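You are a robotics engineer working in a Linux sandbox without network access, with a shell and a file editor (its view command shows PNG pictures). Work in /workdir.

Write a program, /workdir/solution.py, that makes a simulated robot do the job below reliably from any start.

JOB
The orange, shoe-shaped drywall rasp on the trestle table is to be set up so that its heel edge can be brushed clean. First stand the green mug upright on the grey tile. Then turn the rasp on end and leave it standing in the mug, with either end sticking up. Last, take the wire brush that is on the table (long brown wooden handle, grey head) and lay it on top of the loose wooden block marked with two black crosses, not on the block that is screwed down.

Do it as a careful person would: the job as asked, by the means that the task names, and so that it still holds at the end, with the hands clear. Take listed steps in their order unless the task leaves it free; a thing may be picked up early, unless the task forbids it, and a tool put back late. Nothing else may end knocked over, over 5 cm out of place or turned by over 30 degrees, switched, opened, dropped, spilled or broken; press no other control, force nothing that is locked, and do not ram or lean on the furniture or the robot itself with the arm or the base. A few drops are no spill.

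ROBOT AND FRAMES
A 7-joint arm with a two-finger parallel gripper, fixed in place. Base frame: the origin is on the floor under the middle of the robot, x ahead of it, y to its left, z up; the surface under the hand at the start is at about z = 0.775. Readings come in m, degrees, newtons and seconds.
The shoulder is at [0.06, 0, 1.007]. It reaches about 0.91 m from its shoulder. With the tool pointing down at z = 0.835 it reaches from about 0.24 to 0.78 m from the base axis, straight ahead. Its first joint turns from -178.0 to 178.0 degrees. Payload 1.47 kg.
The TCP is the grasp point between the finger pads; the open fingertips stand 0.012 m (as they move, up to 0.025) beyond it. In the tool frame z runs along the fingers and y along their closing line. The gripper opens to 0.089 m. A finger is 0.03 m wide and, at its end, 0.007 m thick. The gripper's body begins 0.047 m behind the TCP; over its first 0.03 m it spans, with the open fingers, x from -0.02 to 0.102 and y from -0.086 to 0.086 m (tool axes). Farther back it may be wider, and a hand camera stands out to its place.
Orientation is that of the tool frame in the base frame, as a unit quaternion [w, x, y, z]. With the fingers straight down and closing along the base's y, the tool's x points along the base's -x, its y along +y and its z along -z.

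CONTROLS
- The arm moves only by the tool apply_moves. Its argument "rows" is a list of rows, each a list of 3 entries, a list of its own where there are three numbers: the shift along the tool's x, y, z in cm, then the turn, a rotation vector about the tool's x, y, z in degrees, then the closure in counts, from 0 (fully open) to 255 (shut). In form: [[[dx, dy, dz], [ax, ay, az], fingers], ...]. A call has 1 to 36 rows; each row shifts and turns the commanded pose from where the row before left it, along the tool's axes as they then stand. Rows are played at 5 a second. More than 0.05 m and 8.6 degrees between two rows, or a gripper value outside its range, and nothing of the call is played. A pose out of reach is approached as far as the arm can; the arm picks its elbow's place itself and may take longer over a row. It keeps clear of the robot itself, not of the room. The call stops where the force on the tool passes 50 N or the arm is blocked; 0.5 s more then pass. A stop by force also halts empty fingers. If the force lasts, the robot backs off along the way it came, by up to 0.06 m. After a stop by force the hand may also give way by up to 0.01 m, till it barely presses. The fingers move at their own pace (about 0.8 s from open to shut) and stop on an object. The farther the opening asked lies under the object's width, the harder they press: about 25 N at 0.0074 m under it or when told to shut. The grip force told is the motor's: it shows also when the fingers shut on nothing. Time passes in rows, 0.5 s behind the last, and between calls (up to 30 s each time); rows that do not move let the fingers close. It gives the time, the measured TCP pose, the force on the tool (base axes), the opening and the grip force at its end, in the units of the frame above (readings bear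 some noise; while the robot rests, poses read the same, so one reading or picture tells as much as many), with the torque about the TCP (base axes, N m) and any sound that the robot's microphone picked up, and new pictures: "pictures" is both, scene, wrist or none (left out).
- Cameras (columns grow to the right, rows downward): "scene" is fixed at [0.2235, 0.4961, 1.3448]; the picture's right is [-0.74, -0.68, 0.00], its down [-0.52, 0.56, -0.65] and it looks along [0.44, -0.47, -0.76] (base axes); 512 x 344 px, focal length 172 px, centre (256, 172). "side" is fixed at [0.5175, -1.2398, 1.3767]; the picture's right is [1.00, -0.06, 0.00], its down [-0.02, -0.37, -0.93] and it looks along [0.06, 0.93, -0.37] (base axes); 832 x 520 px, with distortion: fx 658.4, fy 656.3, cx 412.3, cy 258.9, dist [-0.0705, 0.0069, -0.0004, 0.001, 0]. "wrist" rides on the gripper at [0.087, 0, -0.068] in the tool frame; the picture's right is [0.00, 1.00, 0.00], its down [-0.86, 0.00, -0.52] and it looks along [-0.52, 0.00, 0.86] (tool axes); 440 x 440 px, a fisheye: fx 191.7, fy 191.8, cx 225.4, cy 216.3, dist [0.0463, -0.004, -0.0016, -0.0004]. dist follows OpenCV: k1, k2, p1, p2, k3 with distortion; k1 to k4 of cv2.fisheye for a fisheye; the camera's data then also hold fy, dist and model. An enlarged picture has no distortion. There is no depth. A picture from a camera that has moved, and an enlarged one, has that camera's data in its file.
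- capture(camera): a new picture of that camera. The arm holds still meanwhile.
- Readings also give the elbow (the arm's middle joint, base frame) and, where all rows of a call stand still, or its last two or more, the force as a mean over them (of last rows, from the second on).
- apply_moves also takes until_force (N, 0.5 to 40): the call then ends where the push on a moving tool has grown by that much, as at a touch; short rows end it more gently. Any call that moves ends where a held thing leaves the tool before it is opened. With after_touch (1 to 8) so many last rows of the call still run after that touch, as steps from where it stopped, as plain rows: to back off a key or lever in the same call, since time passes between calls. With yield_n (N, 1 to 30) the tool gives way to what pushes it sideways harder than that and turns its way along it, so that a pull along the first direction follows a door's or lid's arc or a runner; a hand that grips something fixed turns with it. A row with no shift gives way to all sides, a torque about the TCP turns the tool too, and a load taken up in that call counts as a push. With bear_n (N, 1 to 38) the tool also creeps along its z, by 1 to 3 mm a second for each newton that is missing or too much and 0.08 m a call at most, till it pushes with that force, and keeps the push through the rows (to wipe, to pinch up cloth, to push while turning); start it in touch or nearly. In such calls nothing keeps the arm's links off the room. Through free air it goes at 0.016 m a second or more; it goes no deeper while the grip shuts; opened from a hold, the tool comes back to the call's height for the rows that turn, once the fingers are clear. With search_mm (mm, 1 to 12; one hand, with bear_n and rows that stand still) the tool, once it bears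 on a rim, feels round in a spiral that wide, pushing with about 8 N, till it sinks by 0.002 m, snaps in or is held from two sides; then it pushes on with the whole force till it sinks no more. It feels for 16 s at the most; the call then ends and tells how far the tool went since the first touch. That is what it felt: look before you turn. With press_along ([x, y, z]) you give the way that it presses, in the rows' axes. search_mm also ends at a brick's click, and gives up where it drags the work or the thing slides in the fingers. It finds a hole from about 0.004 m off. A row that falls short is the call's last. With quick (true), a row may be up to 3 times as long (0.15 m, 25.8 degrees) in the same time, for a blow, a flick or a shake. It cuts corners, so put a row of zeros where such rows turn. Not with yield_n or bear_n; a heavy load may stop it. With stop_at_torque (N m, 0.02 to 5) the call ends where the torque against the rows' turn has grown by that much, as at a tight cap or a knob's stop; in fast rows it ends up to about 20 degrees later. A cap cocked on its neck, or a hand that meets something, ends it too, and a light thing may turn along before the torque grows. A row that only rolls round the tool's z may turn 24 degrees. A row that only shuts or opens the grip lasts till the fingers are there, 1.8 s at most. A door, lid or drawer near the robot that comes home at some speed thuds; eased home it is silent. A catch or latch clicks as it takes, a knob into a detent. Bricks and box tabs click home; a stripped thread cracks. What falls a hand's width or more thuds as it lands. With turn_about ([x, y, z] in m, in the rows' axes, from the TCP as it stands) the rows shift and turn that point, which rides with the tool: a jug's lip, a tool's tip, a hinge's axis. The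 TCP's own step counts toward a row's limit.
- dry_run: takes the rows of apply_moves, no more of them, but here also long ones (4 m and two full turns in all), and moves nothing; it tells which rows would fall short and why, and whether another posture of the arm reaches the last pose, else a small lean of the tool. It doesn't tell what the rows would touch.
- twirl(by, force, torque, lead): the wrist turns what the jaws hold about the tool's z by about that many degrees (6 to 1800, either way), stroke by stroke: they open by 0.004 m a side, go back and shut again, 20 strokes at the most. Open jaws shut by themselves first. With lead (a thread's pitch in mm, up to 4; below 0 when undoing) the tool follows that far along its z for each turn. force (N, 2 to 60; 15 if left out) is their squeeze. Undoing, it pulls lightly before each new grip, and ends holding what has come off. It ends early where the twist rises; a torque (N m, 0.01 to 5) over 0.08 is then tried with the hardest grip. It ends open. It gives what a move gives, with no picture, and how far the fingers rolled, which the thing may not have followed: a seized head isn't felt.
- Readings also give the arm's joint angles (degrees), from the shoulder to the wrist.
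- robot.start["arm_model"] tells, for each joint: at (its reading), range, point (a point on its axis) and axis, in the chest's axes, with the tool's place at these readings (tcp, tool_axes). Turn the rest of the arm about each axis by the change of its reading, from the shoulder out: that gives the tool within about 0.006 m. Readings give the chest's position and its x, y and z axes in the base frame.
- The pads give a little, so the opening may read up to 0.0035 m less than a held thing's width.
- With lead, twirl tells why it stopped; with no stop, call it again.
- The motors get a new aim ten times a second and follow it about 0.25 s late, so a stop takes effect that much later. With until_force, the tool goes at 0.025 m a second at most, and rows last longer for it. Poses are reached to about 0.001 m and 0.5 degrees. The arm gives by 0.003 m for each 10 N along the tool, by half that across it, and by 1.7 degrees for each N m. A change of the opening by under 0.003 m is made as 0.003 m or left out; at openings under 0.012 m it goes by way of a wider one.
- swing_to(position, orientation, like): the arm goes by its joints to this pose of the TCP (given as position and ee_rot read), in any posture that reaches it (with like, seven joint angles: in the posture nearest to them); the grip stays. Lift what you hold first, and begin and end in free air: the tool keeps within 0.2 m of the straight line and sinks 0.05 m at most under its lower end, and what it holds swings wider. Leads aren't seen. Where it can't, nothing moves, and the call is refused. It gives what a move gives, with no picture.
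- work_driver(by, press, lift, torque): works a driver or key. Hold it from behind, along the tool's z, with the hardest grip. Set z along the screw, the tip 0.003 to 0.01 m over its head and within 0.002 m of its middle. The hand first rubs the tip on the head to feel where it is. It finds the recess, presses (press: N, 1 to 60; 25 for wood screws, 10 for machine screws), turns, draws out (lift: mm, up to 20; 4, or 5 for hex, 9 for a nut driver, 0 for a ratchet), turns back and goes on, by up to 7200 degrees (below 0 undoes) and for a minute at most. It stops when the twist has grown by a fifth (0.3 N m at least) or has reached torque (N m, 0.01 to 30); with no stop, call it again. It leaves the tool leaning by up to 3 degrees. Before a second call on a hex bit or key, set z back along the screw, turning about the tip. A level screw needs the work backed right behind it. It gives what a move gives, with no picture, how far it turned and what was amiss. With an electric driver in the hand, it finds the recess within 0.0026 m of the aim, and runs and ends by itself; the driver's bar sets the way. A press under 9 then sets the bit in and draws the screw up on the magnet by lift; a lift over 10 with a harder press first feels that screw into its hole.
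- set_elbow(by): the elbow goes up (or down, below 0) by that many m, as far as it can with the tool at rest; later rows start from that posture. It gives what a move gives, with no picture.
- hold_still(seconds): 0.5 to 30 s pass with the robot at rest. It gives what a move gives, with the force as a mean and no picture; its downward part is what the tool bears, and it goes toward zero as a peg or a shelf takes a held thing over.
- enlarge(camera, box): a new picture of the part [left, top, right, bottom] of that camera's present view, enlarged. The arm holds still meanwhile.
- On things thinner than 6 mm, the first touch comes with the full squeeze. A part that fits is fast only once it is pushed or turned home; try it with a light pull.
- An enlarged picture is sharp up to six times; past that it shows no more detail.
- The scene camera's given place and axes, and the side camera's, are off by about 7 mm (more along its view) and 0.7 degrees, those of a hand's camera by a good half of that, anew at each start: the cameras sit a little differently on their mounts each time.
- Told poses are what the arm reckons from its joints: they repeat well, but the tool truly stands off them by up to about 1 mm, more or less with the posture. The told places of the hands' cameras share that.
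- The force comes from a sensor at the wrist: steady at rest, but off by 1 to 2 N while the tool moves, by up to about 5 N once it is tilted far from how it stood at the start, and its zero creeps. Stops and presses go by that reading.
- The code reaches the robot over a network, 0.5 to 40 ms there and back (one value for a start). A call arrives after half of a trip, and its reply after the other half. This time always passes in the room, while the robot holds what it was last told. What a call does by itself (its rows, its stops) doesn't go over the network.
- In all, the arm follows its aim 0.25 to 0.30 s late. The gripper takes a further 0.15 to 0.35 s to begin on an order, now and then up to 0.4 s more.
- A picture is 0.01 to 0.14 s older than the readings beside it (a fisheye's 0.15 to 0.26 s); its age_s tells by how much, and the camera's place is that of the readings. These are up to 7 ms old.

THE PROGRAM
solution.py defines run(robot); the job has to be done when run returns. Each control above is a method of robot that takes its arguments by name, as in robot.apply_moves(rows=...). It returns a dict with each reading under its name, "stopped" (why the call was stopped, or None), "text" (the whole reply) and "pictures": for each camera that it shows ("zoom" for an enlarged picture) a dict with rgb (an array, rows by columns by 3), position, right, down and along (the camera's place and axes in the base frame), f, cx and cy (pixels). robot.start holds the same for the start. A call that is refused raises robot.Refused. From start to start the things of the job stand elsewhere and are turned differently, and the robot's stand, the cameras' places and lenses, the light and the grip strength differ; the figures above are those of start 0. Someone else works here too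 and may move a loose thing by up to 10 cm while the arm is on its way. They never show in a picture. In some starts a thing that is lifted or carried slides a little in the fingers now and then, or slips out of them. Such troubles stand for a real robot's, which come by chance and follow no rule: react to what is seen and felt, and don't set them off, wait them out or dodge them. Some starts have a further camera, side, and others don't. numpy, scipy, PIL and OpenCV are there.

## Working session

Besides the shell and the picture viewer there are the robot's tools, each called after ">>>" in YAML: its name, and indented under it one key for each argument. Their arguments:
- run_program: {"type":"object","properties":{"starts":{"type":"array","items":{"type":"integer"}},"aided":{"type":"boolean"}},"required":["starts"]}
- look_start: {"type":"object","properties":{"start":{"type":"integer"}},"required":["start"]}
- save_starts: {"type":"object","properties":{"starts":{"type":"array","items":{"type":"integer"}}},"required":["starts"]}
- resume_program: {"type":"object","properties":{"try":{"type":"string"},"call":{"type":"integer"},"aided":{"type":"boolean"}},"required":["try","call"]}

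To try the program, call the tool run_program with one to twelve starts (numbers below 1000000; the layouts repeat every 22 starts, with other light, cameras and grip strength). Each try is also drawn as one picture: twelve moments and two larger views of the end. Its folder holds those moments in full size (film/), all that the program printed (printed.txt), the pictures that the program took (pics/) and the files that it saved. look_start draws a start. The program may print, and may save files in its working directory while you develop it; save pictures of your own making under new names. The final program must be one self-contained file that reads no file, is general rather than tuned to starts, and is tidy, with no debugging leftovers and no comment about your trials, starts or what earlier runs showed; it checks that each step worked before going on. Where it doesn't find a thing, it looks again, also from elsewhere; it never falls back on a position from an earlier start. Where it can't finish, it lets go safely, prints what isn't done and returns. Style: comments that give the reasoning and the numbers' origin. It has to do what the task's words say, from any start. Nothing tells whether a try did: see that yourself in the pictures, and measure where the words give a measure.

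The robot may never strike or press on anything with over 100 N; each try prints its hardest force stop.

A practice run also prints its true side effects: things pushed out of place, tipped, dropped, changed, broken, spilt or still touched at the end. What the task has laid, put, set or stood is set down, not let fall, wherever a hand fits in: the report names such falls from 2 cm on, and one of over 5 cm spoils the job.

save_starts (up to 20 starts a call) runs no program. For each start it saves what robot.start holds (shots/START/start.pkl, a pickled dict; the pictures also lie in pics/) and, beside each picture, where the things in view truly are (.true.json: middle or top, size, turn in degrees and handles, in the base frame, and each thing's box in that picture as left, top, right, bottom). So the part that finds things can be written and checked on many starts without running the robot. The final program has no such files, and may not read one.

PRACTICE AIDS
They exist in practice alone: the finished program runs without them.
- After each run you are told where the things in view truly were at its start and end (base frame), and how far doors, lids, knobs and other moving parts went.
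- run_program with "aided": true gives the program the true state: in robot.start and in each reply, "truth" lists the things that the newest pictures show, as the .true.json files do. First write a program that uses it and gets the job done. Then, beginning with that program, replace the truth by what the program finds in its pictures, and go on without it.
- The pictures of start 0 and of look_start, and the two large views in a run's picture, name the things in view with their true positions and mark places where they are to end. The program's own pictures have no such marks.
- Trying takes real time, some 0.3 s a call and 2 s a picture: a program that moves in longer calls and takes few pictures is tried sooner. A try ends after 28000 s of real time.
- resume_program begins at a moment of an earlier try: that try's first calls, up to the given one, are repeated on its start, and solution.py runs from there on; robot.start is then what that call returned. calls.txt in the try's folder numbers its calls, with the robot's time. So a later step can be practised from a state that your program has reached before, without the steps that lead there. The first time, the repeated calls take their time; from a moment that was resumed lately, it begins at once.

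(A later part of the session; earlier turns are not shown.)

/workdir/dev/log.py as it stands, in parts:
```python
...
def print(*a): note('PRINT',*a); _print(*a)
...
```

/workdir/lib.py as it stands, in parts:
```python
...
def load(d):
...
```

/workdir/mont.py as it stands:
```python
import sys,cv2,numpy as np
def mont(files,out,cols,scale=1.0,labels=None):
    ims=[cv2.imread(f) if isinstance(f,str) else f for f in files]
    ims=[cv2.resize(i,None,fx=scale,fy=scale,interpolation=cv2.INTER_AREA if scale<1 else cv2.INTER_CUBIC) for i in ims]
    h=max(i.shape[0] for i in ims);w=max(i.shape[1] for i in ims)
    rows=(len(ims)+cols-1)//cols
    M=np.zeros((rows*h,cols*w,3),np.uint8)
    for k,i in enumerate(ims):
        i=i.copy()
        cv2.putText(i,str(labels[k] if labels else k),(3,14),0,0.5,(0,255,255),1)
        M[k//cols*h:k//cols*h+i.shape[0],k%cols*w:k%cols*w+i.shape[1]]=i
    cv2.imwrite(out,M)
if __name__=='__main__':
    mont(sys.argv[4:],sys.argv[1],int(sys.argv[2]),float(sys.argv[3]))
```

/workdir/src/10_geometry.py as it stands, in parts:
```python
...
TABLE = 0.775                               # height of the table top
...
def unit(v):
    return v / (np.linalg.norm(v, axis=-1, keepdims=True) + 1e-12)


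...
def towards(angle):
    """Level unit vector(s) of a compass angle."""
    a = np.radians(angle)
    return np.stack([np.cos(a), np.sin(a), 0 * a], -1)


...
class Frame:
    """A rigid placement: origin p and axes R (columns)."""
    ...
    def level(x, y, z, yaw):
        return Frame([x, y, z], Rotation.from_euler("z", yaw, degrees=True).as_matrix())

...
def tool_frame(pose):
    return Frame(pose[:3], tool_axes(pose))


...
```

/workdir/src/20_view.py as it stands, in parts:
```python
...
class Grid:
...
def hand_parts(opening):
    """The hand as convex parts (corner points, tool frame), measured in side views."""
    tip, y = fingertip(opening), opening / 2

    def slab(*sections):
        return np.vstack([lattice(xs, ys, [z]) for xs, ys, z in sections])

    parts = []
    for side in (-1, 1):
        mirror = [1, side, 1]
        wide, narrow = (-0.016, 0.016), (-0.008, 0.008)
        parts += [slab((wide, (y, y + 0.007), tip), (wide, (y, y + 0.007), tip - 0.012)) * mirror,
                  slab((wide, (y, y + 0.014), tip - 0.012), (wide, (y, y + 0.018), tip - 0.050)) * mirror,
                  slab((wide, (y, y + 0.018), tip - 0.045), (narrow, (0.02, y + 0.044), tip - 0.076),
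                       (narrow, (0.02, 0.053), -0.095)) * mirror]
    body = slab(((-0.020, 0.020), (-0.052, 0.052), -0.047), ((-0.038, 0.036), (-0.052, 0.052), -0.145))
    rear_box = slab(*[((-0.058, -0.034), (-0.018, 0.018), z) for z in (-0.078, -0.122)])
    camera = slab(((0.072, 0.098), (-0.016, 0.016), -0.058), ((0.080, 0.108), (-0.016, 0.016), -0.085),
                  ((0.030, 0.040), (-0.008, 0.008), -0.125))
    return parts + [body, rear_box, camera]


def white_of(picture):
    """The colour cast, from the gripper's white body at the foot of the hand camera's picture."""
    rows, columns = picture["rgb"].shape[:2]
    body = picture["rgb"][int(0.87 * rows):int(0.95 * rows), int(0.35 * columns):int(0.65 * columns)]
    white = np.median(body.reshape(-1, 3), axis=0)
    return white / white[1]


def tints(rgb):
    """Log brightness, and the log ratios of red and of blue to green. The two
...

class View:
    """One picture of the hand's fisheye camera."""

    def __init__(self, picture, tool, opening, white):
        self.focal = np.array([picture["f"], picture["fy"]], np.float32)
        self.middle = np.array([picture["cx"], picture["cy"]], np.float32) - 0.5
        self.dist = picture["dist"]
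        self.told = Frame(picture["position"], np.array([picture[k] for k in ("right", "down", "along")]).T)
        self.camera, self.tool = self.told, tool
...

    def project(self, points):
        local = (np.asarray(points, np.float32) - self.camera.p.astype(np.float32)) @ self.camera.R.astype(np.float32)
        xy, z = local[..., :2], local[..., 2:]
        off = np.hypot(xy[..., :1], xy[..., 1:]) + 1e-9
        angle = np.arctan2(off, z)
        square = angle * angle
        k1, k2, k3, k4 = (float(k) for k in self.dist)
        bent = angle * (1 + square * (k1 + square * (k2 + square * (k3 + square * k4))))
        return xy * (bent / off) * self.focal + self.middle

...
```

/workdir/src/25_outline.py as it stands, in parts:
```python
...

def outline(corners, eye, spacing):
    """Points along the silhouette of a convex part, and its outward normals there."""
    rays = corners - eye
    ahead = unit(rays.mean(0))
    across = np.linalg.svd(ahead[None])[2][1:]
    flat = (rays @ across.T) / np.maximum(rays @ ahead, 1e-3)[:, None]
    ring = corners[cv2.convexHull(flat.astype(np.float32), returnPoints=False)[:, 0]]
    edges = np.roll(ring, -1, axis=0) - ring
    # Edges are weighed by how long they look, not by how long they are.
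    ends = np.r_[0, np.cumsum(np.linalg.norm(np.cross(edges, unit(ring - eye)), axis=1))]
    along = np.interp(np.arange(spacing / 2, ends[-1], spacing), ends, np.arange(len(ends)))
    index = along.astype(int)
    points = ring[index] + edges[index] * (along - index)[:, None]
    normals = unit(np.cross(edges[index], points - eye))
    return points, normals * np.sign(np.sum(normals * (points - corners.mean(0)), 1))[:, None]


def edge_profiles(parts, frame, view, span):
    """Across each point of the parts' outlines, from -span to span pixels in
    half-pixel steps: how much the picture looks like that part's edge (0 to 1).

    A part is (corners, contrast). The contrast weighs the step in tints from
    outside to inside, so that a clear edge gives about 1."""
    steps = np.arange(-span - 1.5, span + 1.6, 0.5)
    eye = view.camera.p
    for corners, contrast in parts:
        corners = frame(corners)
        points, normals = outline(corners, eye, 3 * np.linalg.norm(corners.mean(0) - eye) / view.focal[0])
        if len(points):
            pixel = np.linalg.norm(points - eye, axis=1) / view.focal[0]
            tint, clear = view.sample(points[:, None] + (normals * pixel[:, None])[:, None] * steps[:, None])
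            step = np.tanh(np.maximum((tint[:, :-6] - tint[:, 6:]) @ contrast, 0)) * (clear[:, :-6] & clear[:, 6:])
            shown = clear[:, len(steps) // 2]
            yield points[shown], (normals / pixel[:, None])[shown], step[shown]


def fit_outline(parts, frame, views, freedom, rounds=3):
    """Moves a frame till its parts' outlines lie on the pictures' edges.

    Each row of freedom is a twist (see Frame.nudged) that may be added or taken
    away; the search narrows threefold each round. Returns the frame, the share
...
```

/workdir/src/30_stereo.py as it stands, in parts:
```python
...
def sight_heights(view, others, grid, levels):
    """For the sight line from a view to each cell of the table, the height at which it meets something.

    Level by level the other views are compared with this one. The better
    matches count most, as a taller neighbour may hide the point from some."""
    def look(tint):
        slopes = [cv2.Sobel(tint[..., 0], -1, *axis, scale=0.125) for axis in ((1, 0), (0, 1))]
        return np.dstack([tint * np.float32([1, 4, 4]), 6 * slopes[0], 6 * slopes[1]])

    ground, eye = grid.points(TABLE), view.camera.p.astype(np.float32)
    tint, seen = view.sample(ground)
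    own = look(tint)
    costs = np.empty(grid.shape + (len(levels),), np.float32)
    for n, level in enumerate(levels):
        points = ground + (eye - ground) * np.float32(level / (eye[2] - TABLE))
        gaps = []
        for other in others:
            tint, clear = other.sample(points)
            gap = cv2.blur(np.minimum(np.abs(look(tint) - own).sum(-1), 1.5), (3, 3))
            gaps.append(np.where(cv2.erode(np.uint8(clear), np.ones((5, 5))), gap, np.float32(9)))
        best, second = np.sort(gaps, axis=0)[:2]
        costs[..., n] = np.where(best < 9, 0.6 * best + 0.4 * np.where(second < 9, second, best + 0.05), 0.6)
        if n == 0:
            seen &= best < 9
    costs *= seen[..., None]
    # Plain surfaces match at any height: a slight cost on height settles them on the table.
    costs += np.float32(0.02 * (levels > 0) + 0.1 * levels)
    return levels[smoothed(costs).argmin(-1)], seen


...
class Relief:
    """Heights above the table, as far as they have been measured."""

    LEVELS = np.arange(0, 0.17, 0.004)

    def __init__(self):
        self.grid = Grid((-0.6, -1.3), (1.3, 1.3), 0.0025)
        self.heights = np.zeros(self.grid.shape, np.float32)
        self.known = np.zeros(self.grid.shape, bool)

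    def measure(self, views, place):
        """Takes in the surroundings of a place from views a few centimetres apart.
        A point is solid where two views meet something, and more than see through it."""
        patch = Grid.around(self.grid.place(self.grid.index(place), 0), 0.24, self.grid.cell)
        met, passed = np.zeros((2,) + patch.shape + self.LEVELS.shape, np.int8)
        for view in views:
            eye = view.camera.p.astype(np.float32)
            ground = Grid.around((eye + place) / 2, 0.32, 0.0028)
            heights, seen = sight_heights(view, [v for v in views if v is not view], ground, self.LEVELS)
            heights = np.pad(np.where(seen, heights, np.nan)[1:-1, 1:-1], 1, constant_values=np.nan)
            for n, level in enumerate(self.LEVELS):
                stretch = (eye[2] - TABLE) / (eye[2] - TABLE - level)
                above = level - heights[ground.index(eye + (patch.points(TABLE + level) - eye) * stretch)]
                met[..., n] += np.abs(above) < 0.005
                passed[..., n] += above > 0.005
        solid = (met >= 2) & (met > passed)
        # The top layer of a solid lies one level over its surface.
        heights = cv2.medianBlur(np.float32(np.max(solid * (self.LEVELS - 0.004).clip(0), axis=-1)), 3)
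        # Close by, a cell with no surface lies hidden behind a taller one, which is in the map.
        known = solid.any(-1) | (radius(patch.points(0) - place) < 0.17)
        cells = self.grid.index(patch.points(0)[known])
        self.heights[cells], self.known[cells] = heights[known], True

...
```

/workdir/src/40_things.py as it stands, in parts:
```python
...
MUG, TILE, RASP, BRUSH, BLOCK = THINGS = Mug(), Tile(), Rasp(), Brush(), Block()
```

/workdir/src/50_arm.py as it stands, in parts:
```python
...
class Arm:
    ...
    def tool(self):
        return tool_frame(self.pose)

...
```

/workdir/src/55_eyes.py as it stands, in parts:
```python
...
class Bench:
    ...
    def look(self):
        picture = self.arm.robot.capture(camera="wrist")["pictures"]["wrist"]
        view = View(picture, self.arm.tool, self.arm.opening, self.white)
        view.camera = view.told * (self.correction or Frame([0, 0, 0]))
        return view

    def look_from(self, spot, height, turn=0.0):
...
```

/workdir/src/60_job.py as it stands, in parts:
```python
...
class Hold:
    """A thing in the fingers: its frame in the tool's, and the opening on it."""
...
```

>>> run_program:
  starts: [0,2,5,9]
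  aided: true

```text
start 0: the program ran to its end; ended at 296 s after 148 calls; force stops 0; side effects: none; picture: runs/008_start0/film.png
truly, at the start (base frame, m): mug middle [0.52, 0.108, 0.822], turned 80.0 degrees; floor tile middle [0.478, 0.62, 0.779], turned -180.0 degrees; drywall rasp middle [0.649, 0.602, 0.798], turned -159.0 degrees; wire brush middle [0.421, -0.311, 0.788], turned 95.0 degrees; marked block middle [0.9, -0.064, 0.794], turned 85.0 degrees; battery pack middle [0.725, -0.17, 0.861], turned -90.0 degrees; pack six release button middle [0.725, -0.227, 0.86], turned to -0.0 degrees (shut 0.0, open 12.0)
truly, at the end (base frame, m): mug middle [0.461, 0.641, 0.831], turned 96.0 degrees; floor tile middle [0.478, 0.62, 0.779], turned -180.0 degrees; drywall rasp middle [0.657, 0.611, 0.798], turned -155.0 degrees; wire brush middle [0.421, -0.311, 0.788], turned 95.0 degrees; marked block middle [0.9, -0.064, 0.794], turned 85.0 degrees; first cleat screw middle [0.7, 0.48, 0.819], slid to 0.0 (shut 0.0, open 0.01); screwdriver middle [0.74, 0.685, 0.787], turned 2.0 degrees; second cleat screw middle [0.7, 0.43, 0.819], slid to 0.0 (shut 0.0, open 0.01); third cleat screw middle [0.7, 0.38, 0.808], slid to -0.0 (shut 0.0, open 0.016); seam tape roll middle [0.83, 0.57, 0.799], turned 0.0 degrees; wire nut middle [0.7, 0.305, 0.788], turned 0.0 degrees; wire nut middle [0.655, 0.28, 0.788], turned 0.0 degrees; single wall box middle [0.84, 0.35, 0.81], turned 10.0 degrees; screw gun chuck middle [0.714, 0.246, 0.807], turned to -0.0 degrees (shut 0.0, open 360.0); screw box middle [0.93, 0.39, 0.872], turned -70.0 degrees; mesh tape roll middle [0.98, 0.61, 0.851], turned 0.0 degrees
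truly, parts that move: pack six release button turns from 0 (shut) to 12 (open) degrees: -0 at the start, -0 to -0 on the way, -0 at the end; table charger switch turns from 0 (shut) to 52 (open) degrees: -0 at the start, -0 to -0 on the way, -0 at the end; screw gun direction switch slides from 0 (shut) to 8 (open) mm: 0 at the start, 0 to 0 on the way, 0 at the end; screw gun chuck turns from 0 (shut) to 360 (open) degrees: -0 at the start, -0 to -0 on the way, -0 at the end; screw gun trigger slides from 0 (shut) to 8 (open) mm: -0 at the start, -0 to -0 on the way, -0 at the end; pack five release button turns from 0 (shut) to 12 (open) degrees: -0 at the start, -0 to -0 on the way, -0 at the end; first cleat screw slides from 0 (shut) to 10 (open) mm: 0 at the start, 0 to 0 on the way, 0 at the end; second cleat screw slides from 0 (shut) to 10 (open) mm: 0 at the start, 0 to 0 on the way, 0 at the end
stand_rasp: the mug is no longer where it was
stand_rasp: the mug is no longer where it was
stand_rasp: the mug is no longer where it was
stand_rasp: the mug is no longer where it was

start 2: the program ran to its end; ended at 192 s after 110 calls; force stops 0; side effects: none; picture: runs/008_start2/film.png
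truly, at the start (base frame, m): mug middle [0.385, -0.148, 0.822], turned 64.0 degrees; floor tile middle [0.672, 0.104, 0.779], turned 26.0 degrees; drywall rasp middle [0.792, -0.027, 0.798], turned 33.0 degrees; wire brush middle [0.204, -0.427, 0.788], turned -43.0 degrees; marked block middle [0.632, -0.656, 0.794], turned -46.0 degrees; screw gun middle [0.588, -0.389, 0.809], turned 30.0 degrees; screw gun direction switch middle [0.584, -0.374, 0.812], slid to 0.0 (shut 0.0, open 0.008); wire nut middle [0.626, -0.23, 0.788], turned -45.0 degrees; screw gun chuck middle [0.644, -0.295, 0.807], turned to -0.0 degrees (shut 0.0, open 360.0); carpenter pencil middle [0.417, -0.417, 0.779], turned 45.0 degrees; screw gun trigger middle [0.607, -0.389, 0.809], slid to -0.0 (shut 0.0, open 0.008); wire nut middle [0.675, -0.244, 0.788], turned -45.0 degrees
truly, at the end (base frame, m): mug middle [0.457, -0.189, 0.822], turned 71.0 degrees; floor tile middle [0.672, 0.104, 0.779], turned 26.0 degrees; drywall rasp middle [0.792, -0.027, 0.798], turned 33.0 degrees; wire brush middle [0.204, -0.427, 0.788], turned -43.0 degrees; marked block middle [0.632, -0.656, 0.794], turned -46.0 degrees; wire nut middle [0.626, -0.23, 0.788], turned -45.0 degrees; screw gun middle [0.588, -0.389, 0.809], turned 30.0 degrees; screw gun chuck middle [0.644, -0.295, 0.807], turned to -0.0 degrees (shut 0.0, open 360.0); screw gun direction switch middle [0.584, -0.374, 0.812], slid to 0.0 (shut 0.0, open 0.008); carpenter pencil middle [0.417, -0.417, 0.779], turned 45.0 degrees; wire nut middle [0.675, -0.244, 0.788], turned -45.0 degrees; screw gun trigger middle [0.607, -0.389, 0.809], slid to -0.0 (shut 0.0, open 0.008); third cleat screw middle [0.728, -0.191, 0.808],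 slid to -0.0 (shut 0.0, open 0.016); second cleat screw middle [0.764, -0.155, 0.819], slid to 0.0 (shut 0.0, open 0.01); chalk line reel middle [0.507, -0.515, 0.792], turned 15.0 degrees; battery pack middle [0.643, -0.493, 0.812], turned 30.0 degrees
truly, parts that move: screw gun direction switch slides from 0 (shut) to 8 (open) mm: 0 at the start, 0 to 0 on the way, 0 at the end; screw gun chuck turns from 0 (shut) to 360 (open) degrees: -0 at the start, -0 to -0 on the way, -0 at the end; screw gun trigger slides from 0 (shut) to 8 (open) mm: -0 at the start, -0 to -0 on the way, -0 at the end; pack six release button turns from 0 (shut) to 12 (open) degrees: -0 at the start, -0 to -0 on the way, -0 at the end; table charger switch turns from 0 (shut) to 52 (open) degrees: -0 at the start, -0 to -0 on the way, -0 at the end; third cleat screw slides from 0 (shut) to 16 (open) mm: -0 at the start, -0 to -0 on the way, -0 at the end; pack five release button turns from 0 (shut) to 12 (open) degrees: -0 at the start, -0 to -0 on the way, -0 at the end; first cleat screw slides from 0 (shut) to 10 (open) mm: 0 at the start, 0 to 0 on the way, 0 at the end
stand_mug: the mug is no longer where it was
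stand_mug: the mug is no longer where it was
stand_mug: the mug is no longer where it was
stand_mug: the mug is no longer where it was

start 5: the program ran to its end; ended at 171 s after 102 calls; force stops 0; side effects: none; picture: runs/008_start5/film.png
truly, at the start (base frame, m): mug middle [0.497, 0.184, 0.822], turned -177.0 degrees; floor tile middle [0.484, 0.416, 0.779], turned -173.0 degrees; drywall rasp middle [0.591, 0.603, 0.798], turned -4.0 degrees; wire brush middle [0.526, -0.278, 0.788], turned 66.0 degrees; marked block middle [0.925, -0.023, 0.794], turned -4.0 degrees; battery pack middle [0.675, -0.17, 0.861], turned -90.0 degrees; carpenter pencil middle [0.59, 0.0, 0.779], turned 90.0 degrees; pack six release button middle [0.675, -0.227, 0.86], turned to -0.0 degrees (shut 0.0, open 12.0); table charger switch middle [0.657, -0.25, 0.837], turned to -0.0 degrees (shut 0.0, open 52.0); table charger middle [0.67, -0.2, 0.803], turned -90.0 degrees; screw gun middle [0.691, 0.141, 0.809], turned 75.0 degrees; chalk line reel middle [0.723, -0.005, 0.792], turned 60.0 degrees; screw gun direction switch middle [0.678, 0.148, 0.812], slid to 0.0 (shut 0.0, open 0.008); screw gun trigger middle [0.704, 0.154, 0.809], slid to -0.0 (shut 0.0, open 0.008)
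truly, at the end (base frame, m): mug middle [0.497, 0.184, 0.822], turned -177.0 degrees; floor tile middle [0.484, 0.416, 0.779], turned -173.0 degrees; drywall rasp middle [0.591, 0.603, 0.798], turned -4.0 degrees; wire brush middle [0.526, -0.278, 0.788], turned 66.0 degrees; marked block middle [0.925, -0.023, 0.794], turned -4.0 degrees; wire nut middle [0.605, 0.28, 0.788], turned 0.0 degrees; screw gun chuck middle [0.664, 0.246, 0.807], turned to -0.0 degrees (shut 0.0, open 360.0); screw gun middle [0.691, 0.141, 0.809], turned 75.0 degrees; screw gun direction switch middle [0.678, 0.148, 0.812], slid to 0.0 (shut 0.0, open 0.008); screw gun trigger middle [0.704, 0.154, 0.809], slid to -0.0 (shut 0.0, open 0.008); wire nut middle [0.65, 0.305, 0.788], turned 0.0 degrees; carpenter pencil middle [0.59, 0.0, 0.779], turned 90.0 degrees; third cleat screw middle [0.65, 0.38, 0.808], slid to -0.0 (shut 0.0, open 0.016); second cleat screw middle [0.65, 0.43, 0.819], slid to 0.0 (shut 0.0, open 0.01); chalk line reel middle [0.723, -0.005, 0.792], turned 60.0 degrees; battery pack middle [0.804, 0.106, 0.812], turned 75.0 degrees
truly, parts that move: pack six release button turns from 0 (shut) to 12 (open) degrees: -0 at the start, -0 to -0 on the way, -0 at the end; table charger switch turns from 0 (shut) to 52 (open) degrees: -0 at the start, -0 to -0 on the way, -0 at the end; screw gun direction switch slides from 0 (shut) to 8 (open) mm: 0 at the start, 0 to 0 on the way, 0 at the end; screw gun trigger slides from 0 (shut) to 8 (open) mm: -0 at the start, -0 to -0 on the way, -0 at the end; screw gun chuck turns from 0 (shut) to 360 (open) degrees: -0 at the start, -0 to -0 on the way, -0 at the end; third cleat screw slides from 0 (shut) to 16 (open)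 mm: -0 at the start, -0 to -0 on the way, -0 at the end; pack five release button turns from 0 (shut) to 12 (open) degrees: -0 at the start, -0 to -0 on the way, -0 at the end; second cleat screw slides from 0 (shut) to 10 (open) mm: 0 at the start, 0 to 0 on the way, 0 at the end
stand_mug: the mug is no longer where it was
stand_mug: the mug is no longer where it was
stand_mug: the mug is no longer where it was
stand_mug: the mug is no longer where it was

start 9: the program ran to its end; ended at 183 s after 100 calls; force stops 0; side effects: none; picture: runs/008_start9/film.png
truly, at the start (base frame, m): mug middle [0.415, -0.311, 0.822], turned 50.0 degrees; floor tile middle [0.672, 0.132, 0.779], turned 56.0 degrees; drywall rasp middle [0.824, -0.01, 0.798], turned -41.0 degrees; wire brush middle [0.151, -0.401, 0.788], turned -170.0 degrees; marked block middle [0.615, -0.629, 0.794], turned -35.0 degrees; battery pack middle [0.357, -0.597, 0.861], turned -135.0 degrees; pack six release button middle [0.317, -0.638, 0.86], turned to -0.0 degrees (shut 0.0, open 12.0); table charger switch middle [0.288, -0.641, 0.837], turned to -0.0 degrees (shut 0.0, open 52.0); carpenter pencil middle [0.417, -0.417, 0.779], turned 45.0 degrees; table charger middle [0.333, -0.615, 0.803], turned -135.0 degrees; chalk line reel middle [0.507, -0.515, 0.792], turned 15.0 degrees; screw gun middle [0.588, -0.389, 0.809], turned 30.0 degrees
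truly, at the end (base frame, m): mug middle [0.415, -0.311, 0.822], turned 50.0 degrees; floor tile middle [0.672, 0.132, 0.779], turned 56.0 degrees; drywall rasp middle [0.824, -0.01, 0.798], turned -41.0 degrees; wire brush middle [0.151, -0.401, 0.788], turned -170.0 degrees; marked block middle [0.615, -0.629, 0.794], turned -35.0 degrees; carpenter pencil middle [0.417, -0.417, 0.779], turned 45.0 degrees; screw gun middle [0.588, -0.389, 0.809], turned 30.0 degrees; screw gun direction switch middle [0.584, -0.374, 0.812], slid to 0.0 (shut 0.0, open 0.008); screw gun trigger middle [0.607, -0.389, 0.809], slid to -0.0 (shut 0.0, open 0.008); chalk line reel middle [0.507, -0.515, 0.792], turned 15.0 degrees; screw gun chuck middle [0.644, -0.295, 0.807], turned to -0.0 degrees (shut 0.0, open 360.0); wire nut middle [0.626, -0.23, 0.788], turned -45.0 degrees; battery pack middle [0.357, -0.597, 0.861], turned -135.0 degrees; battery pack middle [0.643, -0.493, 0.812], turned 30.0 degrees; wire nut middle [0.675, -0.244, 0.788], turned -45.0 degrees; table charger middle [0.333, -0.615, 0.803], turned -135.0 degrees
truly, parts that move: pack six release button turns from 0 (shut) to 12 (open) degrees: -0 at the start, -0 to -0 on the way, -0 at the end; table charger switch turns from 0 (shut) to 52 (open) degrees: -0 at the start, -0 to -0 on the way, -0 at the end; screw gun direction switch slides from 0 (shut) to 8 (open) mm: 0 at the start, 0 to 0 on the way, 0 at the end; screw gun trigger slides from 0 (shut) to 8 (open) mm: -0 at the start, -0 to -0 on the way, -0 at the end; screw gun chuck turns from 0 (shut) to 360 (open) degrees: -0 at the start, -0 to -0 on the way, -0 at the end; third cleat screw slides from 0 (shut) to 16 (open) mm: -0 at the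 start, -0 to -0 on the way, -0 at the end; pack five release button turns from 0 (shut) to 12 (open) degrees: -0 at the start, -0 to -0 on the way, -0 at the end; first cleat screw slides from 0 (shut) to 10 (open) mm: 0 at the start, 0 to 0 on the way, 0 at the end
stand_mug: the mug is no longer where it was
stand_mug: the mug is no longer where it was
stand_mug: the mug is no longer where it was
stand_mug: the mug is no longer where it was
```

```bash
cd /workdir && grep -v '^.*dry ok' runs/008_start0/notes.txt | head -32 | cut -c1-260; for s in 2 5 9; do grep -v 'dry ok' runs/008_start$s/notes.txt | sed -n '5,11p' | cut -c1-200; done
cat > dbg.py <<'E'
import sys,os,glob,pickle,time
import numpy as np, cv2
from mont import mont
def note(*a): pass
for f in sorted(glob.glob('/workdir/src/*.py')): exec(compile(open(f).read(),f,'exec'))
NAMES={MUG:'mug',TILE:'floor tile',RASP:'drywall rasp',BRUSH:'wire brush',BLOCK:'marked block'}
BY={t.name:t for t in THINGS}
def rundir(r): return glob.glob(f'/workdir/runs/*{r}')[-1] if not os.path.isdir(r) else r
class Run:
    def __init__(s,r):
        s.d=rundir(r); s.L=pickle.load(open(s.d+'/log.pkl','rb')); z=np.load(s.d+'/relief.npz'); s.C=Frame(z['Cp'],z['CR'])
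        s.relief=Relief(); s.relief.heights=z['h']; s.relief.known=z['k']
        s.W=white_of({'rgb':cv2.imread(s.d+'/pics/000_wrist.png')[...,::-1]})
    def view(s,k):
        e=s.L[k]; v=View(e['pic'],tool_frame(e['pose']),e['width'],s.W); v.camera=v.told*s.C; v.rgb=untint(v.tints)
        v.T={t['name']:t for t in e['truth'] or []}; v.load=e['load'] and Hold(BY[e['load'][0]],Frame(*e['load'][1:]),e['width'],None); v.pose=e['pose']
        return v
def bgr(a): return np.clip(a,0,255).astype(np.uint8)[...,::-1].copy()
def untint(t):
    g=t[...,0]-(t[...,1]+t[...,2])/3
    return np.exp(np.stack([g+t[...,1],g,g+t[...,2]],-1))-4
def hcol(H,top=0.16): return cv2.applyColorMap(np.clip(H/top*255,0,255).astype(np.uint8),cv2.COLORMAP_TURBO)
def pic(v,k=1.5,mask=True):
    a=v.rgb*min(2.5,170/np.percentile(v.rgb[60:300,80:360],75))
    im=cv2.resize(bgr(a),None,fx=k,fy=k,interpolation=cv2.INTER_CUBIC)
    if mask:
        cs,_=cv2.findContours(cv2.resize(np.uint8(v.clear),None,fx=k,fy=k),cv2.RETR_LIST,cv2.CHAIN_APPROX_NONE); cv2.drawContours(im,cs,-1,(255,0,255),1)
    return im
def draw(im,view,parts,frame,k=1.5,col=(0,255,255)):
    for c in parts:
        c=c[0] if isinstance(c,tuple) else c
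        for q in view.project(outline(frame(c),view.camera.p,0.004)[0]): cv2.circle(im,(int((q[0]+.5)*k),int((q[1]+.5)*k)),1,col,-1)
    return im
def tf(v,th):
    t=v.T[NAMES[th]]; c=np.array(t['centre'])-(0.017*towards(t['yaw']) if th is MUG else 0)
    return Frame.level(c[0],c[1],t['foot_top_z'][0],t['yaw'])
if __name__=='__main__':
    out=[];lab=[]
    for a in sys.argv[1:]:
        r,ks=a.split(':'); R=Run(r)
        for k in ks.split(','):
            v=R.view(int(k)); im=pic(v,1.2)
            if v.load: draw(im,v,v.load.thing.parts,v.tool*v.load.frame,1.2)
            out.append(im); lab.append(f'{r} {k}')
    mont(out,'v/a.png',min(len(out),3 if len(out)<7 else 4),1 if len(out)<7 else .8,lab)
E
```

```text
[c34 v15] spot rasp F([648.1, 603.2, 775.0] rv[0.0, 0.0, 21.3]) 1.0000 ERR [-0.9, 1.2] 0.3 tilt 0
[c42 v19] spot rasp F([647.8, 603.8, 775.0] rv[0.0, 0.0, 21.3]) 1.0000 ERR [-1.2, 1.8] 0.3 tilt 0
[c44 v20] spot tile F([477.5, 623.0, 775.0] rv[0.0, 0.0, 0.8]) 1.0000 ERR [-0.5, 3.0] 0.8 tilt 0
[c52 v24] spot tile F([477.9, 622.4, 775.0] rv[0.0, 0.0, 0.5]) 1.0000 ERR [-0.1, 2.4] 0.5 tilt 0
[c54 v25] spot mug F([519.0, 91.4, 775.0] rv[0.0, 0.0, 80.0]) 0.9276 ERR [2.0, 0.1] 0.0 tilt 0
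[c62 v29] spot mug F([518.4, 91.1, 775.0] rv[0.0, 0.0, 80.0]) 1.0000 ERR [1.3, -0.2] 0.0 tilt 0
[c62 v29] choose [0.5184, 0.0911, 0.85, 39.9636, 15.0, 0.0] 0.0231
[c66 v30] spot mug F([517.0, 92.4, 775.0] rv[0.0, 0.0, 85.0]) 1.0000 ERR [-0.0, 1.1] 5.0 tilt 0
[c68 v31] spot mug F([516.6, 92.0, 775.0] rv[0.0, 0.0, 85.0]) 1.0000 ERR [-0.4, 0.7] 5.0 tilt 0
[c69 v31] grip {'stopped': None, 't': 128.4, 'wrist_force': [0.9, -1.2, 0.7], 'torque': [0.07, -0.05, 0.0], 'width': 0.0792, 'finger_force': 25.0, 'joint angles': [31.4, 3.0, -21.4, 139.0, 19.8, 26.4, -46.5]}
[c70 v31] choose [0.4635, 0.6245, 0.86, 54.8872, 15.0902, 0.1487] 0.0243
[c74 v32] hold mugF([-20.5, 0.0, 73.2] rv[-159.8, 66.4, -21.3]) F([-6.5, 0.0, 10.0] rv[0.0, 0.8, -0.0]) 0.8898 believed F([461.2, 624.2, 825.9] rv[-0.2, -0.2, 100.1]) TRUE [0.46, 0.641, 0.872] yaw 96.0 tilt 0
[c74 v32] spot tile F([477.5, 622.7, 775.0] rv[0.0, 0.0, 0.5]) 1.0000 ERR [-0.5, 2.7] 0.5 tilt 0
[c76 v32] STOP t: 143.5 | position: [0.4632, 0.6248, 0.8609] | ee_rot: [-0.063, 0.879, 0.457, 0.116] | wrist_force: [-0.5, -0.4, -2.0] | torque: [0.14, -0.09, 0.02] | width: 0.0792 | finger_force: 25.3 | joint angles: [57.2, 51.3, 0.0, 62.9, -0.3, 50.6, 2.4] |
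[c76 v32] touch True [-0.0, -0.0, 0.0009, 0.0896, 0.0865, 0.1226] {'stopped': "stopped in row 7: the force on the tool changed by as much as was asked; the commanded pose now lies on the row's line, as far along as the tool got", 't': 143.5, 'wrist_force': [-0
[c80 v33] spot mug F([462.9, 626.2, 784.0] rv[0.0, 0.0, 95.0]) 1.0000 ERR [-0.9, 2.1] -1.0 tilt 0
[c82 v34] spot rasp F([647.8, 603.5, 775.0] rv[0.0, 0.0, 21.6]) 1.0000 ERR [-1.2, 1.5] 0.6 tilt 0
[c82 v34] choose [0.6002, 0.5847, 0.8071, 21.5541, 25.0, 0.0] 0.0169
[c86 v35] spot rasp F([648.5, 603.8, 775.0] rv[0.0, 0.0, 21.3]) 0.9917 ERR [-0.5, 1.8] 0.3 tilt 0
[c88 v36] spot rasp F([648.7, 604.8, 775.0] rv[0.0, 0.0, 19.6]) 0.7764 ERR [-0.3, 2.8] -1.4 tilt 0
[c89 v36] grip {'stopped': None, 't': 162.4, 'wrist_force': [-0.5, -0.6, -0.1], 'torque': [0.09, -0.02, 0.06], 'width': 0.0397, 'finger_force': 25.2, 'joint angles': [54.9, 67.0, -11.4, 47.7, -3.2, 44.2, 32.9]}
[c90 v36] choose [0.4662, 0.6173, 0.914, -60.0481, -65.2003, 1.6966] 0.0211
[c93 v37] hold raspF([33.7, -0.0, 51.2] rv[175.4, 2.6, 38.6]) F([22.4, 0.0, 11.2] rv[-0.0, -14.1, 0.0]) 0.6975 believed F([451.5, 646.7, 970.0] rv[46.9, 81.0, -46.5]) TRUE [0.465, 0.625, 0.968] yaw -164.0 tilt 89
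[c93 v37] spot mug F([455.9, 629.2, 784.0] rv[0.0, 0.0, 0.0]) 0.0000 ERR [-7.9, 5.1] -96.0 tilt 0
[c93 v37] PRINT stand_rasp: the mug is no longer where it was
[c95 v37] STOP t: 182.6 | position: [0.6013, 0.5855, 0.8084] | ee_rot: [-0.04, 0.959, 0.18, 0.214] | wrist_force: [-0.1, -0.3, -0.3] | torque: [0.03, 0.03, 0.04] | width: 0.0383 | finger_force: 24.5 | joint angles: [54.7, 67.2, -11.2, 47.4, -3.4, 44.1, 33.0] |
[c99 v38] spot rasp F([648.0, 605.4, 775.0] rv[0.0, 0.0, 23.7]) 1.0000 ERR [-1.0, 1.4] 0.7 tilt 0
[c99 v38] choose [0.6011, 0.5848, 0.8071, 23.7368, 25.0, 0.0] 0.0176
[c103 v39] spot rasp F([649.0, 606.1, 775.0] rv[0.0, 0.0, 23.5]) 1.0000 ERR [-0.0, 2.1] 0.5 tilt 0
[c105 v40] spot rasp F([648.9, 606.3, 775.0] rv[0.0, 0.0, 22.6]) 0.8591 ERR [-0.1, 2.3] -0.4 tilt 0
[c106 v40] grip {'stopped': None, 't': 198.4, 'wrist_force': [-0.2, -0.4, -0.5], 'torque': [0.11, -0.08, 0.05], 'width': 0.042, 'finger_force': 24.8, 'joint angles': [53.7, 66.6, -9.3, 48.7, -4.3, 42.5, 30.8]}
[c107 v40] choose [0.4664, 0.6179, 0.9129, -60.2865, -64.7989, 1.0509] 0.0210
[c56 v26] spot mug F([377.6, -164.4, 775.0] rv[0.0, 0.0, 65.0]) 1.0000 ERR [0.0, -1.1] 1.0 tilt 0
[c64 v30] spot mug F([377.9, -165.1, 775.0] rv[0.0, 0.0, 70.0]) 1.0000 ERR [0.3, -1.8] 6.0 tilt 0
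[c64 v30] choose [0.3779, -0.1651, 0.85, -83.5973, 15.0, 0.0] 0.0037
[c68 v31] spot mug F([361.6, -210.3, 775.0] rv[0.0, 0.0, 0.0]) 0.1490 ERR [-89.9, -5.2] -71.0 tilt 0
[c69 v31] PRINT stand_mug: the mug is no longer where it was
[c71 v32] spot rasp F([791.4, -27.2, 775.0] rv[0.0, 0.0, 32.7]) 1.0000 ERR [-0.6, -0.2] -0.3 tilt 0
[c73 v33] spot tile F([673.4, 105.0, 775.0] rv[0.0, 0.0, 26.0]) 1.0000 ERR [1.4, 1.0] -0.0 tilt 0
[c56 v26] spot mug F([513.0, 186.5, 775.0] rv[0.0, 0.0, 180.0]) 1.0000 ERR [-1.0, 1.6] -3.0 tilt 0
[c64 v30] spot mug F([513.3, 185.8, 775.0] rv[0.0, 0.0, 180.0]) 1.0000 ERR [-0.6, 0.9] -3.0 tilt 0
[c64 v30] choose [0.5133, 0.1858, 0.85, 19.8981, 15.0, 0.0] 0.0240
[c68 v31] spot mug F([513.7, 186.5, 775.0] rv[0.0, 0.0, 0.0]) 0.3688 ERR [-0.3, 1.6] 177.0 tilt 0
[c69 v31] PRINT stand_mug: the mug is no longer where it was
[c71 v32] spot rasp F([589.1, 602.7, 775.0] rv[0.0, 0.0, 175.2]) 0.9778 ERR [-1.9, -0.3] -0.8 tilt 0
[c73 v33] spot tile F([483.3, 416.3, 775.0] rv[0.0, 0.0, 7.4]) 1.0000 ERR [-0.7, 0.3] 0.4 tilt 0
[c54 v25] spot mug F([406.1, -324.9, 775.0] rv[0.0, 0.0, 50.0]) 1.0000 ERR [2.1, -0.9] 0.0 tilt 0
[c62 v29] spot mug F([405.8, -324.7, 775.0] rv[0.0, 0.0, 50.0]) 1.0000 ERR [1.7, -0.7] 0.0 tilt 0
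[c62 v29] choose [0.4058, -0.3247, 0.85, -88.6631, 15.0, 0.0] 0.0225
[c66 v30] spot mug F([403.8, -325.7, 775.0] rv[0.0, 0.0, 55.0]) 0.6748 ERR [-0.3, -1.7] 5.0 tilt 0
[c67 v30] PRINT stand_mug: the mug is no longer where it was
[c69 v31] spot rasp F([824.9, -8.4, 775.0] rv[0.0, 0.0, 138.3]) 1.0000 ERR [0.9, 1.6] -0.7 tilt 0
[c71 v32] spot tile F([673.8, 134.0, 775.0] rv[0.0, 0.0, 55.8]) 0.9431 ERR [1.8, 2.0] -0.2 tilt 0
```

```bash
cd /workdir && python3 dbg.py 008_start0:30,31,32,36,37 008_start5:31 008_start9:30 008_start2:35
```

```text
(no output)
```

View /workdir/v/a.png

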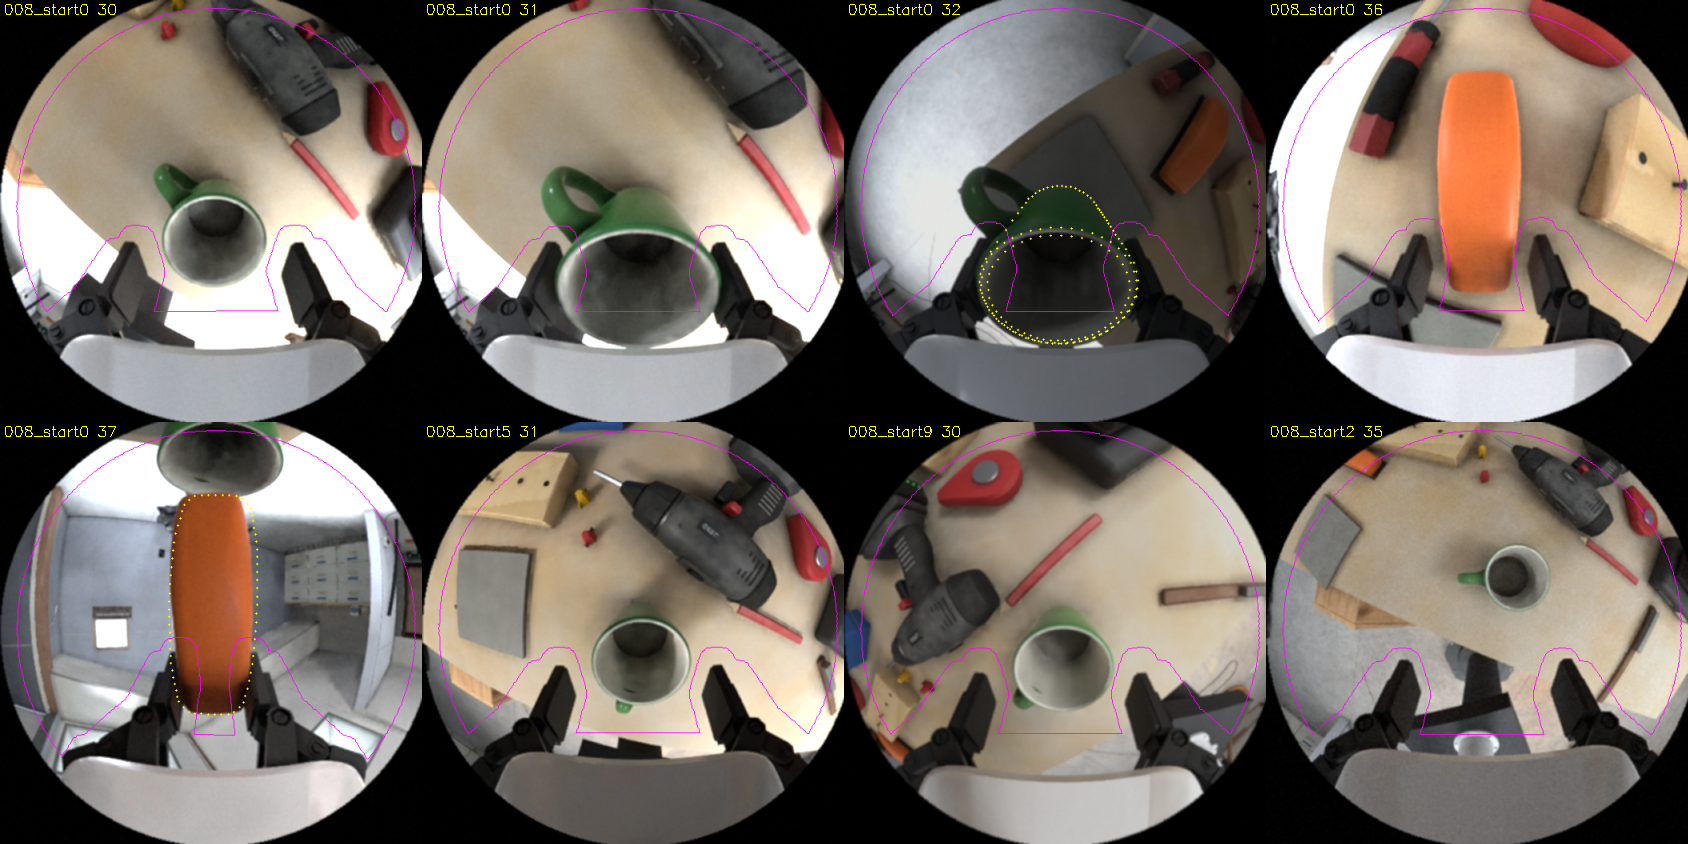

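```bash
cd /workdir && cat > rel.py <<'E'
from dbg import *
out=[]
for r in sys.argv[1:]:
    R=Run(r); h,k=R.relief.heights,R.relief.known; ij=np.argwhere(k); a,b=ij.min(0),ij.max(0)
    im=hcol(h)*k[...,None]; out.append(im[a[0]:b[0],a[1]:b[1]][::-1,::-1].copy())
mont(out,'v/a.png',min(len(out),2 if len(out)<5 else 3),1.5 if len(out)<5 else 1,sys.argv[1:])
E
python3 rel.py 008_start0 008_start2 008_start5 008_start9
```

```text
(no output)
```

View /workdir/v/a.png

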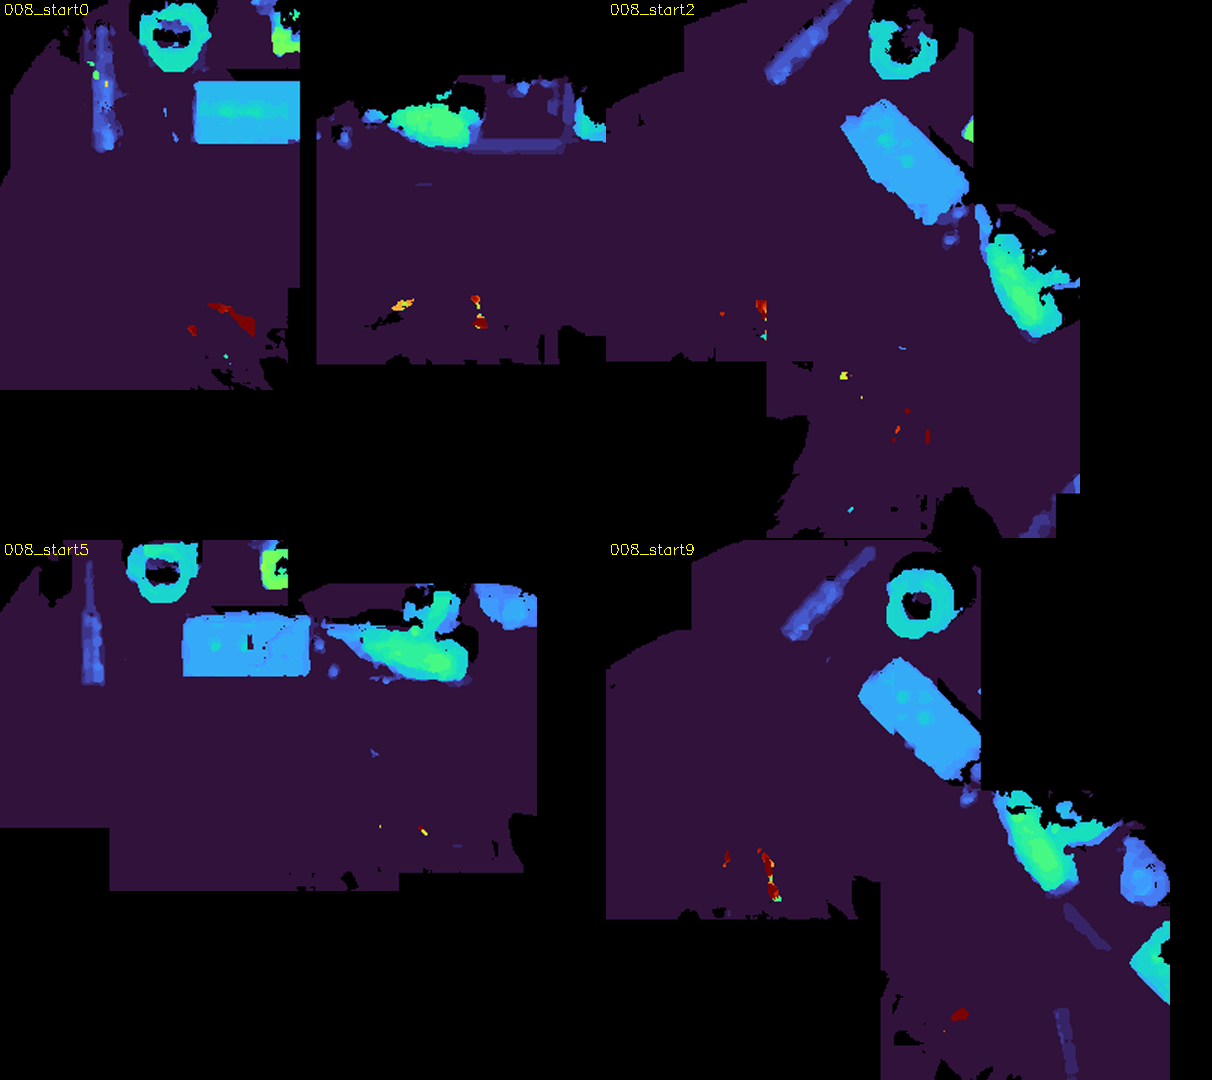

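```bash
cd /workdir && python3 - <<'E'
s=open('src/20_view.py').read()
i=s.index('class View'); j=s.index('    def project')
s=s[:i]+'''def outline(corners, eye, spacing):
    """Points along the silhouette of a convex part, and its outward normals there."""
    rays = corners - eye
    ahead = unit(unit(rays).mean(0))
    across = np.linalg.svd(ahead[None])[2][1:]
    flat = (rays @ across.T) / np.maximum(rays @ ahead, 1e-3)[:, None]
    ring = corners[cv2.convexHull(flat.astype(np.float32), returnPoints=False)[:, 0]]
    edges = np.roll(ring, -1, axis=0) - ring
    # Edges are weighed by how long they look, not by how long they are.
    ends = np.r_[0, np.cumsum(np.linalg.norm(np.cross(edges, unit(ring + edges / 2 - eye)), axis=1))]
    along = np.interp(np.arange(spacing / 2, ends[-1], spacing), ends, np.arange(len(ends)))
    index = along.astype(int)
    points = ring[index] + edges[index] * (along - index)[:, None]
    normals = unit(np.cross(edges[index], points - eye))
    return points, normals * np.sign(np.sum(normals * (points - corners.mean(0)), 1))[:, None]


class View:
    """One picture of the hand's fisheye camera."""

    def __init__(self, picture, tool, opening, white, correction=None):
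        self.focal = np.array([picture["f"], picture["fy"]], np.float32)
        self.middle = np.array([picture["cx"], picture["cy"]], np.float32) - 0.5
        self.dist = picture["dist"]
        self.told = Frame(picture["position"], np.array([picture[k] for k in ("right", "down", "along")]).T)
        self.camera, self.tool = self.told * correction if correction else self.told, tool
        self.tints = tints(cv2.GaussianBlur(picture["rgb"] / white.astype(np.float32), (0, 0), 0.6))
        # Clear is where the picture shows the room: not the lens's dark rim and not the hand,
        # which may show 14 pixels off while the camera's true place is unknown.
        rows, columns = np.indices(self.tints.shape[:2])
        self.clear = np.float32(np.hypot(columns - self.middle[0], rows - self.middle[1]) < 213)
        self.hide([tool(part) for part in hand_parts(opening)[:-2]], 3 if correction else 14)

    def covered(self, corners):
        """1 where the picture shows a convex part."""
        ring = self.project(outline(corners, self.camera.p, 0.002)[0])
        return cv2.fillPoly(np.zeros(self.tints.shape[:2], np.uint8), [np.int32(np.rint(ring))], 1)

    def hide(self, parts, margin):
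        round_brush = cv2.getStructuringElement(cv2.MORPH_ELLIPSE, (2 * margin + 1,) * 2)
        self.clear = self.clear * (cv2.dilate(sum(self.covered(part) for part in parts), round_brush) == 0)

'''+s[j:]
old=s[s.index("        wide, narrow ="):s.index("    rear_box =")]
new='''        wide, narrow = (-0.015, 0.016), (-0.008, 0.008)
        parts += [slab((wide, (y, y + 0.007), tip), (wide, (y, y + 0.007), tip - 0.012)) * mirror,
                  slab((wide, (y, y + 0.011), tip - 0.012), (wide, (y, y + 0.018), tip - 0.050)) * mirror,
                  slab(((-0.015, 0.020), (y + 0.004, y + 0.020), tip - 0.045),
                       (narrow, (0.03, y + 0.044), tip - 0.076), (narrow, (0.02, 0.053), -0.095)) * mirror]
    body = slab(((-0.020, 0.024), (-0.052, 0.052), -0.047), ((-0.038, 0.036), (-0.052, 0.052), -0.065),
                ((-0.038, 0.036), (-0.052, 0.052), -0.145))
'''
s=s.replace(old,new)
open('src/20_view.py','w').write(s)
s=open('src/25_outline.py').read()
s=s[:s.index('def outline')]+s[s.index('def edge_profiles'):]
open('src/25_outline.py','w').write(s)
s=open('src/55_eyes.py').read()
s=s.replace('''        view = View(picture, self.arm.tool, self.arm.opening, self.white)
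        view.camera = view.told * (self.correction or Frame([0, 0, 0]))
        return view
''','''        return View(picture, self.arm.tool, self.arm.opening, self.white, self.correction)
''')
open('src/55_eyes.py','w').write(s)
s=open('dbg.py').read()
s=s.replace("s.W); v.camera=v.told*s.C;","s.W,s.C);")
open('dbg.py','w').write(s)
s=open('src/30_stereo.py').read()
s=s.replace('''        if n == 0:
''','''        if level == 0:
''').replace("0.02 * (levels > 0) + 0.1 * levels","0.02 * (levels != 0) + 0.1 * levels.clip(0)")
s=s.replace('''    LEVELS = np.arange(0, 0.17, 0.004)
''','''    LEVELS = np.arange(0, 0.17, 0.004)
    # Past the table's edge the views meet things down to the floor: these go in even steps of parallax.
    DEPTHS = 0.31 - 1 / np.linspace(1 / (0.31 + TABLE), 1 / 0.32, 20)
''').replace("ground, self.LEVELS)","ground,\n                                          np.r_[self.DEPTHS, self.LEVELS])")
s=s.replace("known = solid.any(-1) | (","known = solid.any(-1) | (passed[..., 0] >= 2) | (")
open('src/30_stereo.py','w').write(s)
E
python3 dbg.py 008_start0:31,36,37 008_start5:31 008_start9:30 008_start2:35; cp v/a.png v/b.png
cat > t18.py <<'E'
from dbg import *
out=[]
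for r,gs in (('008_start0',(16,21,26)),('008_start9',(16,21,26)),('008_start2',(17,22,27))):
    R=Run(r); rel=Relief()
    for g,th in zip(gs,(RASP,TILE,MUG)):
        V=[R.view(k) for k in range(g,g+4)]; t=time.time(); rel.measure(V,tf(V[0],th).p)
    h,k=rel.heights,rel.known; ij=np.argwhere(k); a,b=ij.min(0),ij.max(0); print(time.time()-t)
    out.append((hcol(h)*k[...,None])[a[0]:b[0],a[1]:b[1]][::-1,::-1].copy())
mont(out,'v/a.png',3,1.4)
E
python3 t18.py
```

```text
4.298961877822876
4.3891541957855225
4.387821197509766
```

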